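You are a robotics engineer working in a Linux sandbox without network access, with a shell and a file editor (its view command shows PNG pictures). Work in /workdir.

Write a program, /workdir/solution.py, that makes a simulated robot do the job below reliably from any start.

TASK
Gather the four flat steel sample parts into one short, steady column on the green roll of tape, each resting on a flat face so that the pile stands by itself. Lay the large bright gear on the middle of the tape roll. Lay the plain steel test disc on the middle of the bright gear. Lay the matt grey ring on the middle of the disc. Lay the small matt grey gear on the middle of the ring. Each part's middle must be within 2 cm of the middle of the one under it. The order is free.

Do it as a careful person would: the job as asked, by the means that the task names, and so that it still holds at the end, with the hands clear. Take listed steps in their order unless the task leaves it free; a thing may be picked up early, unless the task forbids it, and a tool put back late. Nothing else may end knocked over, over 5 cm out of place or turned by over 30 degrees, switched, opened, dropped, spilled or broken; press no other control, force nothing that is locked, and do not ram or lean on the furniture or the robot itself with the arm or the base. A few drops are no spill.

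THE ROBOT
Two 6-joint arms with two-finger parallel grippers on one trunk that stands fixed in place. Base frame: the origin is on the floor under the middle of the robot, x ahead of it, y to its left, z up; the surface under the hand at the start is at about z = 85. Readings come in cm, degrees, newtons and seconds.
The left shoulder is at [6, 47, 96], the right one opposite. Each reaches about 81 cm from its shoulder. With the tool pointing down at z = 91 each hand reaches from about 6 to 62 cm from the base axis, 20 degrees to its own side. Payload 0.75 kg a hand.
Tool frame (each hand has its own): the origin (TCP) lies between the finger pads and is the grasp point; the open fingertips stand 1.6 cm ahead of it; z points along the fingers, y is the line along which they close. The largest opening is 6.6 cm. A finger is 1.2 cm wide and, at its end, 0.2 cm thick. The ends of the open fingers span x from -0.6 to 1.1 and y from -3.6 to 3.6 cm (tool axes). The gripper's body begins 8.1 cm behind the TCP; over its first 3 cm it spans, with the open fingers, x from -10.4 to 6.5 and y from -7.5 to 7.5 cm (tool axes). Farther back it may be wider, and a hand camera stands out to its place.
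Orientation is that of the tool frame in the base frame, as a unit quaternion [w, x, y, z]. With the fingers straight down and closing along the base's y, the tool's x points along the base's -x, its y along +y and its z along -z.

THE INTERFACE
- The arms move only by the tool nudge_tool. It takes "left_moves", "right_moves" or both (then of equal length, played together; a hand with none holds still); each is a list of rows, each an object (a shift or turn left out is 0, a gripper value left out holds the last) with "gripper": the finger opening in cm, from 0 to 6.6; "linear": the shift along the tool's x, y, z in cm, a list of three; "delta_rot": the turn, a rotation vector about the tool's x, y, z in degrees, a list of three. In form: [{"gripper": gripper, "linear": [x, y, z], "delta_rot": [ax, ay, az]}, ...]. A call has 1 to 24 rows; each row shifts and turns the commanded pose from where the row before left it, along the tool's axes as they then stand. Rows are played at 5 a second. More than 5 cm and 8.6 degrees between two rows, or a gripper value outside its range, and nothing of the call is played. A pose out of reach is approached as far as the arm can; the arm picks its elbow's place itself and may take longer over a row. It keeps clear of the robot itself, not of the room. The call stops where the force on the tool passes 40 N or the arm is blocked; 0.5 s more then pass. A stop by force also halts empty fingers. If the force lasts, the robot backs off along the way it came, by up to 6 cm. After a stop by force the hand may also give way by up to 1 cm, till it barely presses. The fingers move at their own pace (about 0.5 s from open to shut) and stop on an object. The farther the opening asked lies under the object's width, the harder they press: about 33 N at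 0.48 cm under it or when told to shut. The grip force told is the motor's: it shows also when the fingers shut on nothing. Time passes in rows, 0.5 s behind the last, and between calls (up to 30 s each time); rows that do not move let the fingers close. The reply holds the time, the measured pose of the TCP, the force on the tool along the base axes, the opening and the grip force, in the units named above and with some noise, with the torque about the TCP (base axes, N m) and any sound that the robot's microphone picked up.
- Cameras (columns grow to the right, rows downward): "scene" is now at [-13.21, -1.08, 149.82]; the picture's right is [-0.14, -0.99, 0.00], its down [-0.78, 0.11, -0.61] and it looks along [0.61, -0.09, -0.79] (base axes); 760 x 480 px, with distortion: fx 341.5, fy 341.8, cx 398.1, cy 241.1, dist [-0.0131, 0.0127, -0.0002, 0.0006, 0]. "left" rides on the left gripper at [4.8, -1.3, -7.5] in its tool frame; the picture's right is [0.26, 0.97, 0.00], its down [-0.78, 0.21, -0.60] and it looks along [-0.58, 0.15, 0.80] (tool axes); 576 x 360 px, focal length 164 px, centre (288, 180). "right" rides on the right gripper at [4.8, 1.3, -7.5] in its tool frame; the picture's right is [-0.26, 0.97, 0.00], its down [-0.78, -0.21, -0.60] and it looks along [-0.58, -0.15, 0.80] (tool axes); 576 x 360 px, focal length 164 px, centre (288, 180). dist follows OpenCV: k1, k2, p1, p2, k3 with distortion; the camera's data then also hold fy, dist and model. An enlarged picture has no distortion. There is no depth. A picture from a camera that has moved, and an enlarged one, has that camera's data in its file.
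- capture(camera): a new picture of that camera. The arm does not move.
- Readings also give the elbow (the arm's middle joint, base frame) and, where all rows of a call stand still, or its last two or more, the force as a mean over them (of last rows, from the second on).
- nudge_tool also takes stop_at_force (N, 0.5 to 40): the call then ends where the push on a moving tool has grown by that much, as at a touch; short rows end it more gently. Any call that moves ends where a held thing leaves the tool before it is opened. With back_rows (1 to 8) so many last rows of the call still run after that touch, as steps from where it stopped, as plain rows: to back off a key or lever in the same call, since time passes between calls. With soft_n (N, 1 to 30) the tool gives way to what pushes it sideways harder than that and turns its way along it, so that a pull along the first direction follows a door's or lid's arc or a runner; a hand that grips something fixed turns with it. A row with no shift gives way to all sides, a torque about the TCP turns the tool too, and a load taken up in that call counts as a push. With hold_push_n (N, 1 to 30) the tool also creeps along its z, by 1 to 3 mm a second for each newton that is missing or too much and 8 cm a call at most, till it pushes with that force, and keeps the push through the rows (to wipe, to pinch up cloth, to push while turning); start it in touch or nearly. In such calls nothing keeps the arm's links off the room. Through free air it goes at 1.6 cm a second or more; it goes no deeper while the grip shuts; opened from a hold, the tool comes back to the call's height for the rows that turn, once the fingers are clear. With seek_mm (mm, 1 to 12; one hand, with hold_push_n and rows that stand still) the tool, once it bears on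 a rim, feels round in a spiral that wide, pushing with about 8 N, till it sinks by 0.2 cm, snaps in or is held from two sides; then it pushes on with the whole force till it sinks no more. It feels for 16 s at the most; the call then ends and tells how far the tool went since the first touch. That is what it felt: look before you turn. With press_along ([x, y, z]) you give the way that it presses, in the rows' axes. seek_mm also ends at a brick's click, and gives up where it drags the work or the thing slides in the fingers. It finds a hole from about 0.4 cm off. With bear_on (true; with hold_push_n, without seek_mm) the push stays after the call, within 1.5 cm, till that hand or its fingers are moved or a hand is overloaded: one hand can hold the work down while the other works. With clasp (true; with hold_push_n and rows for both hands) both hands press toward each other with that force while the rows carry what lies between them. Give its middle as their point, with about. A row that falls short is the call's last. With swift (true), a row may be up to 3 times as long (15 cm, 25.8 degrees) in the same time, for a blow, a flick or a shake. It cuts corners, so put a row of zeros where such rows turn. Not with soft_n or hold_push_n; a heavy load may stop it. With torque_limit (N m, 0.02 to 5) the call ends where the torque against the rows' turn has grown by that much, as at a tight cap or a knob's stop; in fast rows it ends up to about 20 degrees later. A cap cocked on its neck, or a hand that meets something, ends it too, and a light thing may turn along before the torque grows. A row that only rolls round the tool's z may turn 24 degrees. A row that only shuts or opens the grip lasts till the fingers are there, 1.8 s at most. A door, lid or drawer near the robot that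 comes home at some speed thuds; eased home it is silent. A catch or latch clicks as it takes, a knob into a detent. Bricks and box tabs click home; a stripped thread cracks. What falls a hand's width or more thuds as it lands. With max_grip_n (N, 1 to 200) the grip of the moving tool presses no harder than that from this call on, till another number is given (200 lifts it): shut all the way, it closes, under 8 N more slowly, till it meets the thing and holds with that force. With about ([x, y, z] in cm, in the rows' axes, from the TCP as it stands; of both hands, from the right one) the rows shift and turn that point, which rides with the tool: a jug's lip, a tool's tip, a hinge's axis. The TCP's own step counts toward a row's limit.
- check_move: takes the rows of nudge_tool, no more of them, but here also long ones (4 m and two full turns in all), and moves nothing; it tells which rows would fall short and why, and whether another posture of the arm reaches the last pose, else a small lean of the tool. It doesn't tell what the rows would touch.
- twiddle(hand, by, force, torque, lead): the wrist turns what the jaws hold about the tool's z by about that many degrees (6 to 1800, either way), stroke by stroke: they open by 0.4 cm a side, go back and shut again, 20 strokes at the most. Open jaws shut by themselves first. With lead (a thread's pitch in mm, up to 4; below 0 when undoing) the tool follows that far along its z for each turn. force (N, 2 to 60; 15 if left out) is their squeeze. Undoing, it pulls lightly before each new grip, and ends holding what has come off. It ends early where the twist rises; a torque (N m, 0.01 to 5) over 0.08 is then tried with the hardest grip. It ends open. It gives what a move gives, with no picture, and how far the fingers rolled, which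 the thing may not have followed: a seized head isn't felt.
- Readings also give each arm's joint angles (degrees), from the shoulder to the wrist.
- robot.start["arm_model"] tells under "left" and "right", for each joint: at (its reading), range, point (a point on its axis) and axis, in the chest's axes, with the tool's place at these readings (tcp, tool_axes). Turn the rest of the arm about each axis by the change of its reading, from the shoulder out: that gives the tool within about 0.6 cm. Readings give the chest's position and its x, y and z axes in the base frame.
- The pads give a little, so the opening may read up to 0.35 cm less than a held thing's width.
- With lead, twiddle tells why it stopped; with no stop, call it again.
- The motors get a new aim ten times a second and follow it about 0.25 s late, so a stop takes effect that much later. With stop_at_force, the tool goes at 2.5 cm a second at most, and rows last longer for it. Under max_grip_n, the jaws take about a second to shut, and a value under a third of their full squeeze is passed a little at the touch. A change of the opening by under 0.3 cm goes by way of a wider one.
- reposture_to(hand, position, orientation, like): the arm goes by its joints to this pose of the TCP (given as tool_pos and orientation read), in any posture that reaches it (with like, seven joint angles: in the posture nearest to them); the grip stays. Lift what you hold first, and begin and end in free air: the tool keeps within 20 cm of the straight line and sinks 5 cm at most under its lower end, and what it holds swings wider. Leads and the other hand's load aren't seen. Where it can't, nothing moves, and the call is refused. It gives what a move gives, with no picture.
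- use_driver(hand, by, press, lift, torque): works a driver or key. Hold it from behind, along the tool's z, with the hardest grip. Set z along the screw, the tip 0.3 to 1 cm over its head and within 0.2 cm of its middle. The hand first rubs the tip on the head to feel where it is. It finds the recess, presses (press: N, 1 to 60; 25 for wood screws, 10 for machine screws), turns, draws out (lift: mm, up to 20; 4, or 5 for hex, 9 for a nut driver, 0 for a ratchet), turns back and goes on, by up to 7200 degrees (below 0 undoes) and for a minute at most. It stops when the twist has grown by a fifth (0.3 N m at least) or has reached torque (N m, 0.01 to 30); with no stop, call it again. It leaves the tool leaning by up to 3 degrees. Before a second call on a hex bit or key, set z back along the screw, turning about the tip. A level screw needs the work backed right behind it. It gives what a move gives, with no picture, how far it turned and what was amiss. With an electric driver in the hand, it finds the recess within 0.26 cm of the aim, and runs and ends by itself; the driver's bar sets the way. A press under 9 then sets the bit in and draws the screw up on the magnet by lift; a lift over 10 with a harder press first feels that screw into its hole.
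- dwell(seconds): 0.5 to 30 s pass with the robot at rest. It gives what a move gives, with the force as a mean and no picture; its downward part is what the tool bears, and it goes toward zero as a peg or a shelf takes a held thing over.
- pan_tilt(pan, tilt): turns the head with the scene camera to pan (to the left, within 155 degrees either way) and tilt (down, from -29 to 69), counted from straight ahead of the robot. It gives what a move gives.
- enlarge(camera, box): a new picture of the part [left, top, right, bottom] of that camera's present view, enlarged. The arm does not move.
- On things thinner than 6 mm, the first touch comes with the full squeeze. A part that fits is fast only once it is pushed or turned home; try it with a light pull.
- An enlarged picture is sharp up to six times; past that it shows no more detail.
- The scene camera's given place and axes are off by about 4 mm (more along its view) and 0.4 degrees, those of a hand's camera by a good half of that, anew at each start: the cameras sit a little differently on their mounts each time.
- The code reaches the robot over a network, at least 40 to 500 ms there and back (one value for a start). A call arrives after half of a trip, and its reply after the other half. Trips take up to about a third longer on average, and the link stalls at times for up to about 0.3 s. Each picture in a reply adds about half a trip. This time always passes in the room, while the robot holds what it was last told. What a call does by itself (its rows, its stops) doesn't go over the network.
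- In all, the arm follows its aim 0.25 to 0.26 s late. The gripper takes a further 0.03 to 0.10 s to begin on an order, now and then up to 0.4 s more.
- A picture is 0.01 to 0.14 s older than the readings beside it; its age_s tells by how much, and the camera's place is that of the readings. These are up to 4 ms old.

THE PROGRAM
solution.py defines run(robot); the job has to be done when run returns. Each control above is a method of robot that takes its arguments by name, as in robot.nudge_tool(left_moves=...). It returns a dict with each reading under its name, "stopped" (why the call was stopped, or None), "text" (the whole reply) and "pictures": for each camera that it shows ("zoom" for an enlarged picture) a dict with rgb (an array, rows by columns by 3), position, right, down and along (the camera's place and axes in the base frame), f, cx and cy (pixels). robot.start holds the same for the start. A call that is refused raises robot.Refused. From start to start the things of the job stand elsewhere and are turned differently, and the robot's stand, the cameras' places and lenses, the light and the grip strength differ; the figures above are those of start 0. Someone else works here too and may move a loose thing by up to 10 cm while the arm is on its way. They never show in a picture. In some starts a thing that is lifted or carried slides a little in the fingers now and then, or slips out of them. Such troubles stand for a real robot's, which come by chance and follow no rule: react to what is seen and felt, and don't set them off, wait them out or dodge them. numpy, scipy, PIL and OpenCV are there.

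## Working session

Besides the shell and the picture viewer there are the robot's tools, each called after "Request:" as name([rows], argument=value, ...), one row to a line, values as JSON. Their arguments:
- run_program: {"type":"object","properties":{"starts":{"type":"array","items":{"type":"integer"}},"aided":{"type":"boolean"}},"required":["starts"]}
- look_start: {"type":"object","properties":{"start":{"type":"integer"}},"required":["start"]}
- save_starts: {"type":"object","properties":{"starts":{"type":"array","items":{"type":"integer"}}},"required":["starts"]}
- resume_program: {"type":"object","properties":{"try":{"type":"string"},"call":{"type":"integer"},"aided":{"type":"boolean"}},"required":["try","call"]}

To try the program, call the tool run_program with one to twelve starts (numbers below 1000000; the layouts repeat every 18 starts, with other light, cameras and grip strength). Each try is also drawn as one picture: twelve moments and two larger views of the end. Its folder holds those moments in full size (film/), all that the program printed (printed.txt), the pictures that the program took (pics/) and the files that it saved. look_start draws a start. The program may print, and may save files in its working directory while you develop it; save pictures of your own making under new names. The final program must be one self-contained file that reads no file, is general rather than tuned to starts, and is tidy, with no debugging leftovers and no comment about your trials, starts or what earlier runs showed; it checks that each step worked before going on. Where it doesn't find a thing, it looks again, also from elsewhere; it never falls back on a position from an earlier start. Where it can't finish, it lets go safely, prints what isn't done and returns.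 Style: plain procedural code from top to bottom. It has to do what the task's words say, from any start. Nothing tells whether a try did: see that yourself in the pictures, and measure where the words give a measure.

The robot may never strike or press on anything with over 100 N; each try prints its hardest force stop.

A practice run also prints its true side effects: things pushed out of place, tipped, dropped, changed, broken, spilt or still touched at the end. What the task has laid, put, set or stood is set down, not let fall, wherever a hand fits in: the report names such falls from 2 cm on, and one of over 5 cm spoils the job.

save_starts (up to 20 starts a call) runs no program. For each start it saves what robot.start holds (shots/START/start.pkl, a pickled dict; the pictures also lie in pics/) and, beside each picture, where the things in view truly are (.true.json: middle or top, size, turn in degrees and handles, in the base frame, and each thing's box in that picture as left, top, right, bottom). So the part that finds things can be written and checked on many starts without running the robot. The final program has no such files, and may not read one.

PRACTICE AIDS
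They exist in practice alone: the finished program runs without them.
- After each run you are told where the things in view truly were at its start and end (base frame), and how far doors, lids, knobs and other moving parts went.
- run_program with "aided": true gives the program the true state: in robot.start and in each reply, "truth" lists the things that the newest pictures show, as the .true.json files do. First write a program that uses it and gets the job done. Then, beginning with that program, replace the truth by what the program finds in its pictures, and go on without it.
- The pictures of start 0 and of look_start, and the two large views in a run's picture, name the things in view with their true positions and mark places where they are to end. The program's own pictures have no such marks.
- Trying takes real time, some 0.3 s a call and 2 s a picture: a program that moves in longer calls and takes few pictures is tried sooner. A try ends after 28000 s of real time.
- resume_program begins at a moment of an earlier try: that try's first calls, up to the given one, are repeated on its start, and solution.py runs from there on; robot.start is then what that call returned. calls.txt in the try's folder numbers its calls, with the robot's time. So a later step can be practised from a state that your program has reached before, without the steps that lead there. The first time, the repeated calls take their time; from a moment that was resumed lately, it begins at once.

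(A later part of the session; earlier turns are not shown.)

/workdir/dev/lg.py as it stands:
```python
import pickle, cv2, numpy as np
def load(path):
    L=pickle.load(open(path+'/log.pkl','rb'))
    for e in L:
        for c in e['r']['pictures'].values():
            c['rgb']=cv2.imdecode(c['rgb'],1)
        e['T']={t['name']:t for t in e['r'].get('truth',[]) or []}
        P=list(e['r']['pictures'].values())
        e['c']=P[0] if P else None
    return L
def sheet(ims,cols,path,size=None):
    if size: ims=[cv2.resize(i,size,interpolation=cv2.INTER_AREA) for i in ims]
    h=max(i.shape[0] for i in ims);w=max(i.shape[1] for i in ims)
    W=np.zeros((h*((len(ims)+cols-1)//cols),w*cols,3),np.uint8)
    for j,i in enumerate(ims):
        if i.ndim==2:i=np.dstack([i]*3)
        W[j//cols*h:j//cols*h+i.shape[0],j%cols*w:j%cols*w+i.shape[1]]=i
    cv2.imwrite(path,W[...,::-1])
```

```bash
cd /workdir/dev; cat > kin.py <<'EOF'
import numpy as np
from scipy.spatial.transform import Rotation as Rot
J6=[0,1,3,4,5,6]
def pose(r,h):
    w,x,y,z=r[h+'_orientation']
    return np.array(r[h+'_tool_pos'],float),Rot.from_quat([x,y,z,w]).as_matrix()
def fk(start,h,q):
    m=start['arm_model'][h]
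    R=np.array(start['chest axes']).T;t=np.array(start['chest position'],float)
    ax=[];pt=[]
    for j,qq in zip(J6,q):
        a=R@np.array(m['axis'][j]);a/=np.linalg.norm(a);p=R@np.array(m['point'][j])+t
        ax.append(a);pt.append(p)
        Q=Rot.from_rotvec(a*np.radians(qq-m['at'][j])).as_matrix()
        R=Q@R;t=Q@(t-p)+p
    tcp=R@np.array(m['tcp'])+t
    Rt=Rot.from_matrix(R@np.array(m['tool_axes']).T).as_matrix()
    J=np.array([np.r_[np.cross(a,tcp-p),a] for a,p in zip(ax,pt)]).T*np.pi/180
    return tcp,Rt,J
EOF
python3 -c "
from lg import *
from kin import *
np.set_printoptions(linewidth=200,suppress=True)
for s in (3,1,5,10):
  L=load(f'../runs/003_start{s}')
  st=L[0]['r'];bad=set();last={h:np.array(st[h+'_joint angles'])[J6] for h in('left','right')}
  for e in L:
    if e['tag']=='go':
        r=e['r'];h=e['h']
        if 'out of reach' in r['text']:bad.add(h)
        if h in bad: continue
        q=np.array(r[h+'_joint angles'])[J6]
        p,R,J=fk(st,h,q);pm,Rm=pose(r,h)
        err=np.r_[e['p']-pm,Rot.from_matrix(e['R']@Rm.T).as_rotvec()]
        print(h[0],(p-pm).round(2),'dq',(q-last[h]).round(1),'e',np.linalg.solve(J,err).round(2),'tau',(J.T*180/np.pi@np.r_[np.array(r[h+'_wrist_force'])/100,r[h+'_wrist_torque']]).round(2));last[h]=q
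"
cat > rect.py <<'EOF'
from lg import *
def proj(c,P):
    d=np.asarray(P)-c['position'];z=d@c['along'];return np.stack([c['cx']+c['f']*(d@c['right'])/z,c['cy']+c['f']*(d@c['down'])/z],-1)
def rect(c,ctr,half=3.5,res=80):
    g=np.arange(-half*res,half*res)/res
    P=np.stack(np.broadcast_arrays(ctr[0]-g[:,None],ctr[1]-g[None,:],ctr[2]),-1)
    uv=proj(c,P).astype(np.float32)
    return cv2.remap(c['rgb'],uv[...,0],uv[...,1],cv2.INTER_CUBIC)
if __name__=='__main__':
    L=load('../runs/003_start5');ims=[]
    T=[e for e in L if e['tag']=='scene'][0]['T']
    for e in L:
        if e['tag']=='zoom' and e['dz']==14:
            t=T[e['n']];ims.append(rect(e['c'],t['centre'][:2]+[t['foot_top_z'][1]]))
    sheet(ims,3,'../pics/a.png')
EOF
python3 rect.py
```

```text
l [0.03 0.   0.01] dq [-48.8 -42.5  36.1   0.8   5.8 -48.8] e [ 0.71 -0.75 -0.18 -0.71  0.62  0.75] tau [ 0.22  0.17 -3.33  0.14 -2.54  0.04]
r [-0.    0.01 -0.03] dq [-53.5 -25.9  24.3   0.7   1.1 -53.3] e [ 1.27 -0.6   0.34 -0.68  0.1   1.18] tau [ 0.07 -0.16 -3.94  0.02 -2.74  0.08]
r [-0.03  0.05 -0.  ] dq [ 39.5  32.4 -25.   -0.3  -7.5  39.3] e [ 0.41  0.89 -0.77 -0.32 -0.17  0.53] tau [-0.38  1.9   6.03 -0.1   3.67 -0.02]
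r [-0.03  0.05  0.01] dq [ 0.1  0.9  5.6  0.  -7.3  0. ] e [ 0.29  0.57  0.45 -0.3  -0.24  0.44] tau [-0.38 -2.55 -3.02 -0.07 -0.55 -0.05]
r [0.   0.05 0.01] dq [  0.2   3.    9.2  -0.1 -12.3   0.1] e [ 0.12  0.76  0.41 -0.3  -0.39  0.22] tau [-0.21 -2.64 -2.79  0.03 -0.38  0.02]
r [ 0.03  0.02 -0.  ] dq [ 0.   2.6  3.5  0.  -6.   0.1] e [ 0.03  0.77  0.22 -0.21 -0.28  0.12] tau [-0.11 -2.28 -2.1   0.09 -0.14  0.04]
r [-0.03  0.03  0.02] dq [  0.   -4.4 -18.4   0.   25.1   0. ] e [ 0.1  -1.24 -0.7  -0.25  0.42  0.23] tau [0.18 3.31 2.99 0.18 0.1  0.  ]
r [0.01 0.05 0.03] dq [  3.3  16.8 -28.7   0.   10.1   3.4] e [ 0.17  0.76 -1.08 -0.27  0.54  0.24] tau [ 0.11  3.14  7.11  0.11  5.01 -0.05]
r [-0.01  0.04 -0.05] dq [ 0.1 -0.3  9.6  0.  -8.9  0. ] e [ 0.09 -0.12  0.07 -0.31 -0.14  0.2 ] tau [-0.45 -2.95 -4.67 -0.09 -2.36 -0.02]
r [0.01 0.06 0.08] dq [  0.    1.   10.3   0.  -12.2   0. ] e [ 0.07  0.42  0.39 -0.23 -0.18  0.11] tau [ 0.3  -3.29 -3.43  0.23 -0.94 -0.01]
r [-0.02  0.03  0.03] dq [ 0.   1.9  3.7  0.  -5.5  0. ] e [ 0.06  0.41  0.44 -0.23 -0.22  0.13] tau [ 0.13 -3.25 -3.21  0.15 -0.75  0.02]
r [ 0.01  0.02 -0.02] dq [ -0.1  -1.  -23.9   0.   26.8   0.1] e [ 0.15 -0.92 -0.56 -0.28  0.23  0.22] tau [-0.01  4.14  4.67  0.05  1.98  0.02]
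l [0.03 0.01 0.06] dq [ 38.2  30.3 -22.7  -0.4  -8.2  38.1] e [ 0.2   1.11 -1.26 -0.34  0.45  0.44] tau [-0.14  1.53  5.74  0.03  3.34 -0.01]
l [-0.01 -0.01 -0.  ] dq [ 0.2  0.9  5.   0.  -6.6  0.1] e [ 0.07  0.83  0.27 -0.38  0.02  0.23] tau [-0.46 -2.42 -2.8  -0.13 -0.54 -0.02]
l [ 0.04  0.04 -0.02] dq [  0.    3.1   9.2   0.  -12.3   0. ] e [-0.01  1.02  0.25 -0.4  -0.15  0.23] tau [-0.3  -2.36 -2.67 -0.07 -0.46 -0.04]
l [0.02 0.03 0.04] dq [ 0.   2.9  2.9  0.  -5.8  0. ] e [ 0.02  0.66  0.69 -0.42 -0.23  0.31] tau [-0.42 -2.83 -2.95 -0.09 -0.5  -0.01]
l [0.02 0.02 0.02] dq [  0.1  -5.  -17.2   0.   24.7   0. ] e [-0.1  -0.78 -1.12 -0.34  0.51  0.26] tau [ 0.08  3.32  2.82  0.08  0.03 -0.  ]
l [ 0.01 -0.01  0.02] dq [-55.6 -33.4  30.7   0.6   2.8 -55.4] e [ 0.34 -1.02  0.16 -0.54 -0.13  0.16] tau [ 0.17  0.92 -0.77  0.13 -1.48  0.07]
r [-0.01 -0.    0.02] dq [-63.1 -33.8  32.8   0.8   1.2 -62.8] e [ 0.84 -0.38 -1.04 -0.98  0.44  0.51] tau [ 0.28  1.42  2.5   0.2  -0.    0.05]
r [-0.02  0.01  0.02] dq [ 33.5  34.2 -28.3  -0.3  -7.1  33.4] e [ 0.28  1.13 -1.31 -0.59  0.53  0.06] tau [-0.4   1.98  5.99 -0.17  3.31 -0.04]
r [-0.03  0.03 -0.07] dq [ 0.   0.9  5.4  0.  -6.8 -0.1] e [ 0.31  0.81  0.29 -0.61 -0.08  0.03] tau [-0.6  -2.69 -2.7  -0.21 -0.35 -0.02]
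r [ 0.04  0.01 -0.01] dq [  0.1   3.    9.3   0.  -12.4   0. ] e [ 0.11  0.87  0.12 -0.53 -0.02 -0.07] tau [-0.61 -3.02 -2.84 -0.19 -0.33  0.01]
r [ 0.   -0.03 -0.04] dq [ 0.   2.6  3.3  0.  -5.8  0. ] e [ 0.09  0.76  0.24 -0.55 -0.04 -0.03] tau [-0.16 -2.22 -2.05 -0.02 -0.2   0.04]
r [-0.02 -0.   -0.05] dq [ -0.1  -4.2 -18.1   0.   25.    0. ] e [ 0.28 -1.15 -1.11 -0.62  0.5   0.19] tau [ 0.08  3.77  2.51  0.04 -0.37 -0.  ]
r [ 0.02 -0.02 -0.03] dq [ 12.   28.  -49.5  -0.2  19.8  12.2] e [ 0.44 -0.12  0.38 -0.43 -0.36  0.07] tau [-0.37  3.52  6.07 -0.06  5.8  -0.09]
r [-0.01  0.01 -0.02] dq [  0.1  -2.4  16.5   0.  -12.5   0. ] e [ 0.35 -2.29  1.03 -0.33 -0.47  0.09] tau [-0.04 -2.16 -7.35  0.09 -6.56 -0.03]
r [-0.   -0.02  0.  ] dq [  0.1  -0.8  13.9   0.  -13.6   0.1] e [ 0.24 -1.53  0.55 -0.36 -0.25 -0.06] tau [-0.67 -2.15 -6.32 -0.15 -4.56 -0.03]
r [-0.01 -0.04 -0.02] dq [ 0.   0.1  3.8  0.  -5.4  0. ] e [ 0.23 -0.18  0.97 -0.34 -0.48  0.07] tau [-0.1  -3.08 -3.63  0.01 -1.51  0.  ]
r [-0.02  0.02 -0.03] dq [  0.    2.7 -33.6   0.   31.3   0. ] e [ 0.31  0.29 -0.25 -0.43 -0.15  0.05] tau [-0.02  3.33  5.97  0.    5.73 -0.04]
l [-0.06 -0.    0.  ] dq [ 31.5  41.  -37.9   0.   -4.   31.4] e [ 0.38  0.67 -0.99 -0.51  0.4   0.24] tau [-0.19  2.38  6.6  -0.02  4.09 -0.01]
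l [ 0.01  0.   -0.04] dq [ 0.1  0.1  6.   0.  -6.7  0.1] e [ 0.23  0.61  0.3  -0.52 -0.25  0.13] tau [-0.57 -2.41 -2.96 -0.11 -0.9  -0.02]
l [-0.01  0.03  0.01] dq [  0.1   2.4   9.5  -0.1 -12.    0. ] e [ 0.13  0.47  0.72 -0.46 -0.44  0.13] tau [-0.82 -2.55 -2.65 -0.25 -0.58  0.01]
l [0.02 0.02 0.01] dq [ 0.   2.2  3.7  0.  -6.   0. ] e [ 0.13  0.45  0.54 -0.48 -0.24  0.06] tau [-0.41 -2.58 -2.87 -0.14 -0.71 -0.01]
l [0.   0.01 0.  ] dq [  0.   -2.4 -19.5   0.   24.7   0.1] e [ 0.16 -1.71 -0.57 -0.49  0.23  0.15] tau [ 0.12  3.87  3.22  0.13  0.37 -0.04]
l [ 0.04  0.01 -0.04] dq [ 23.    4.9 -11.3  -0.3   4.3  23.1] e [ 0.03  0.12  0.12 -0.22 -0.1   0.  ] tau [-0.34  3.17  7.16 -0.02  4.82 -0.07]
l [-0.08 -0.   -0.05] dq [ 0.1  0.   8.   0.  -7.6  0. ] e [ 0.03 -0.62  0.99 -0.14 -0.59 -0.09] tau [-0.12 -2.55 -4.69  0.04 -2.59 -0.04]
l [-0.05 -0.03  0.01] dq [  0.    0.6  10.9   0.  -12.6   0. ] e [-0.02  0.5   0.62 -0.06 -0.36 -0.12] tau [-0.01 -2.49 -2.14  0.18 -0.31  0.05]
l [-0.06  0.01  0.02] dq [ 0.   1.7  3.9  0.  -5.6  0. ] e [-0.    0.72  0.41 -0.12 -0.26 -0.08] tau [-0.31 -3.05 -2.66 -0.04 -0.49  0.01]
l [-0.02  0.02  0.  ] dq [  0.   -1.5 -20.8  -0.1  24.9   0. ] e [-0.01 -0.88 -1.66 -0.13  0.73 -0.13] tau [ 0.27  3.94  3.48  0.21  0.8  -0.08]
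l [-0.03 -0.03 -0.03] dq [-47.2 -34.   24.    0.8  10.  -47.2] e [ 0.76 -0.89 -0.16 -0.61  0.51  0.81] tau [ 0.11  0.79 -1.74  0.01 -2.15  0.04]
r [0.   0.01 0.03] dq [-54.9 -37.4  32.6   0.6   4.6 -54.7] e [ 0.68 -0.69 -0.   -0.53 -0.03  0.5 ] tau [ 0.15  0.23 -2.69  0.08 -2.13  0.07]
r [-0.01  0.02  0.03] dq [ 41.1  32.  -24.8  -0.2  -7.9  40.8] e [ 0.14  0.47 -0.26 -0.48 -0.26  0.25] tau [-0.84  2.12  5.82 -0.32  3.31 -0.03]
r [-0.03 -0.   -0.03] dq [ 0.   0.5  6.   0.  -7.2  0.1] e [ 0.11  0.58  0.66 -0.43 -0.48  0.27] tau [-0.35 -2.07 -2.39 -0.07 -0.41  0.  ]
r [-0.01  0.01 -0.02] dq [  0.    3.3   8.9   0.  -12.3  -0.1] e [ 0.07  0.6   0.79 -0.37 -0.53  0.18] tau [ 0.12 -2.5  -2.55  0.19 -0.35  0.05]
r [-0.04  0.04  0.  ] dq [ 0.1  2.6  3.4  0.  -6.   0. ] e [ 0.03  0.47  0.87 -0.36 -0.65  0.18] tau [-0.06 -2.36 -2.51  0.05 -0.43 -0.05]
r [0.01 0.02 0.05] dq [ -0.1  -4.4 -18.5   0.   25.4   0.1] e [ 0.06 -1.52 -0.12 -0.35 -0.12  0.19] tau [ 0.11  3.35  2.65  0.12 -0.09 -0.05]
r [-0.03 -0.02 -0.  ] dq [ 23.8  18.9 -32.   -0.4  11.4  23.7] e [-0.03  0.26 -0.09  0.1  -0.12  0.22] tau [-0.16  3.09  6.98  0.04  5.24 -0.04]
r [-0.02 -0.02  0.01] dq [ 0.   0.2 10.   0.  -9.2  0. ] e [-0.05 -1.29  0.83  0.13 -0.5   0.18] tau [-0.06 -2.2  -5.87  0.07 -4.1  -0.  ]
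r [-0.05  0.04  0.01] dq [  0.1   0.2  11.1   0.  -12.5   0. ] e [-0.07  0.08  0.51  0.1  -0.27  0.15] tau [-0.34 -2.55 -3.42 -0.04 -1.4  -0.04]
r [-0.06  0.   -0.04] dq [ 0.   1.4  3.8  0.  -5.6  0.1] e [-0.08  0.35  0.8   0.09 -0.58  0.12] tau [ 0.5  -3.2  -2.97  0.3  -0.7   0.  ]
r [-0.01  0.03 -0.01] dq [  0.   -1.  -25.1  -0.1  27.4   0. ] e [-0.08 -0.46 -0.02  0.12 -0.24  0.05] tau [-0.32  3.33  5.42 -0.04  3.45  0.01]
l [ 0.01 -0.    0.  ] dq [ 35.6  22.9 -13.6  -0.5 -10.1  35.4] e [ 0.23  1.17 -0.91 -0.27 -0.04  0.47] tau [-0.61  0.89  4.8  -0.24  3.3  -0.01]
l [-0.03  0.02 -0.05] dq [ 0.1  0.9  5.4  0.  -6.9  0.2] e [ 0.09  1.08  0.07 -0.17 -0.27  0.35] tau [-0.13 -1.86 -1.68  0.02  0.23  0.03]
l [-0.03 -0.01 -0.03] dq [  0.1   3.9   8.9   0.  -12.9   0. ] e [ 0.03  0.91  0.23 -0.18 -0.26  0.21] tau [-0.42 -2.06 -1.79 -0.08  0.21  0.03]
l [-0.01 -0.01 -0.03] dq [ 0.   3.2  3.2  0.  -6.4  0. ] e [-0.03  0.71  0.31 -0.1  -0.05  0.13] tau [-0.02 -2.13 -1.81  0.11  0.17  0.04]
l [-0.03  0.04 -0.04] dq [  0.   -5.9 -17.5   0.   25.8   0. ] e [-0.02 -0.95 -0.81 -0.2   0.44  0.34] tau [ 0.04  2.85  1.66  0.08 -0.83  0.02]
l [-0.   -0.02 -0.  ] dq [19.2  5.1 -9.6 -0.4  2.4 19.3] e [ 0.03  0.73 -0.15  0.15  0.05  0.26] tau [-0.48  1.24  4.92 -0.14  2.69 -0.01]
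l [ 0.    0.   -0.05] dq [ 0.   0.7  6.2  0.  -7.1  0. ] e [-0.07  0.66  0.53  0.29 -0.35  0.13] tau [-0.5  -2.08 -1.7  -0.19  0.25 -0.03]
l [-0.03  0.02 -0.02] dq [  0.    3.3   9.2   0.  -12.5   0.1] e [-0.05  0.68  0.41  0.31 -0.24  0.08] tau [ 0.36 -2.43 -2.04  0.3   0.11  0.03]
l [-0.02 -0.01 -0.06] dq [ 0.   2.7  3.3  0.  -6.   0. ] e [-0.04  0.73  0.41  0.33 -0.3   0.05] tau [ 0.05 -2.22 -2.    0.14 -0.02  0.01]
l [-0.01 -0.   -0.01] dq [  0.1  -4.9 -18.    0.   25.2   0. ] e [-0.15 -1.1  -0.79  0.31  0.48 -0.06] tau [-0.13  3.12  1.69  0.02 -0.81 -0.04]
l [ 0.01  0.02 -0.06] dq [-46.  -30.5  33.    0.5  -2.9 -45.9] e [ 0.32 -0.62  0.21 -0.49  0.09  0.26] tau [ 0.31 -0.05 -4.48  0.23 -3.07  0.02]
r [-0.01  0.01 -0.03] dq [-56.  -43.1  40.9   0.9   1.7 -55.7] e [ 0.72 -0.97  0.19 -0.91  0.6   0.51] tau [ 0.41 -0.34 -4.47  0.34 -2.98  0.05]
r [ 0.04 -0.03  0.01] dq [ 49.1  60.9 -71.7  -0.7  10.   49.1] e [ 0.25  1.59 -2.47 -0.16  1.37  0.09] tau [-0.42  4.51  7.36 -0.07  6.16 -0.08]
r [ 0.    0.01 -0.07] dq [  0.1  -0.5  12.7   0.  -10.    0. ] e [ 0.15 -1.66 -0.4  -0.03  0.44 -0.08] tau [-0.33 -2.43 -7.86 -0.01 -6.81 -0.03]
r [-0.02  0.03 -0.03] dq [  0.   -0.7  12.7   0.  -12.9   0.1] e [ 0.24 -1.05  0.4  -0.18  0.   -0.09] tau [-0.58 -2.27 -5.7  -0.12 -3.87  0.01]
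r [-0.    0.07 -0.04] dq [ 0.   0.   4.2  0.  -5.6  0. ] e [ 0.21  0.23  0.68 -0.07 -0.35 -0.12] tau [-0.54 -3.14 -3.36 -0.09 -1.16  0.04]
r [-0.03  0.04 -0.08] dq [  0.2   3.6 -34.4   0.   31.    0. ] e [ 0.02 -0.59  2.07 -0.07 -0.91 -0.12] tau [-0.19  4.05  6.48 -0.02  5.9  -0.05]
r [0.02 0.   0.  ] dq [  7.9 -29.1  50.4  -0.2 -19.8   8. ] e [ 0.16 -1.47  0.42  0.07 -0.03  0.05] tau [-0.26 -0.46 -5.54 -0.02 -3.67 -0.01]
r [-0.    0.05 -0.01] dq [ 0.1 -0.1  7.9  0.  -8.5  0.1] e [ 0.16 -0.64  0.13  0.01  0.09 -0.07] tau [-0.18 -0.54 -3.28  0.04 -1.79  0.01]
r [-0.02  0.03  0.  ] dq [ -0.1   2.    8.8   0.  -12.3   0. ] e [ 0.25  0.76  0.22  0.02  0.16 -0.1 ] tau [-0.46 -2.72 -2.65 -0.09 -0.25  0.02]
r [ 0.    0.04 -0.05] dq [ 0.   2.7  3.2 -0.1 -5.9  0. ] e [ 0.28  0.8   0.25  0.03  0.09 -0.07] tau [-0.34 -2.73 -2.64 -0.12 -0.28  0.01]
r [ 0.03 -0.03 -0.04] dq [  0.1  -4.7 -19.2   0.1  26.4   0. ] e [ 0.02 -1.39 -0.18  0.11  0.24 -0.1 ] tau [-0.04  3.11  2.46  0.08 -0.17  0.03]
l [-0.02  0.   -0.02] dq [ 31.8  18.   -6.8  -0.3 -11.4  31.6] e [ 0.33  0.63 -0.45 -0.16 -0.2   0.45] tau [-0.33  1.14  5.15 -0.11  3.2  -0.01]
l [ 0.01 -0.01 -0.01] dq [ 0.2  0.9  5.1  0.  -7.   0.2] e [ 0.1   0.75  0.55 -0.15 -0.34  0.24] tau [-0.17 -2.03 -2.59 -0.01 -0.22 -0.04]
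l [0.   0.01 0.03] dq [  0.    4.1   9.1   0.  -13.2   0.1] e [ 0.03  0.65  0.61 -0.06 -0.37  0.05] tau [-0.36 -2.11 -2.24 -0.15 -0.07 -0.03]
l [ 0.02  0.01 -0.04] dq [ 0.1  3.4  3.4 -0.1 -6.8  0. ] e [-0.03  0.5   0.71 -0.06 -0.32  0.12] tau [-0.39 -2.63 -2.49 -0.19 -0.04 -0.03]
l [-0.   -0.04  0.03] dq [  0.1  -6.8 -17.5   0.1  26.6   0. ] e [-0.03 -0.99 -0.63 -0.2   0.2   0.22] tau [-0.29  3.12  2.3  -0.13 -0.59 -0.03]
l [ 0.02  0.03 -0.03] dq [  9.4  41.2 -64.   -0.2  21.4   9.6] e [ 0.14  0.16 -0.03  0.    0.03  0.25] tau [-0.24  3.52  6.79  0.02  6.04 -0.1 ]
l [ 0.04  0.03 -0.03] dq [  0.   -0.8  12.8   0.  -10.1   0. ] e [ 0.1  -2.33  0.88  0.06 -0.41  0.22] tau [-0.64 -2.24 -7.56 -0.15 -6.53 -0.06]
l [-0.04  0.01 -0.01] dq [  0.2  -0.5  13.1   0.  -13.    0.2] e [ 0.01 -1.79  1.07 -0.03 -0.73  0.01] tau [-0.29 -1.73 -6.04 -0.03 -4.44 -0.01]
l [-0.03 -0.01 -0.02] dq [ 0.   0.   4.2  0.  -5.7  0. ] e [-0.03 -0.27  0.98  0.08 -0.62 -0.04] tau [-0.27 -2.95 -3.76 -0.01 -1.65  0.01]
l [-0.02 -0.   -0.05] dq [  0.1   1.3 -30.7   0.   29.3  -0.1] e [-0.11 -0.08  1.05  0.   -0.81  0.12] tau [-0.08  4.18  7.    0.06  5.92 -0.03]
```

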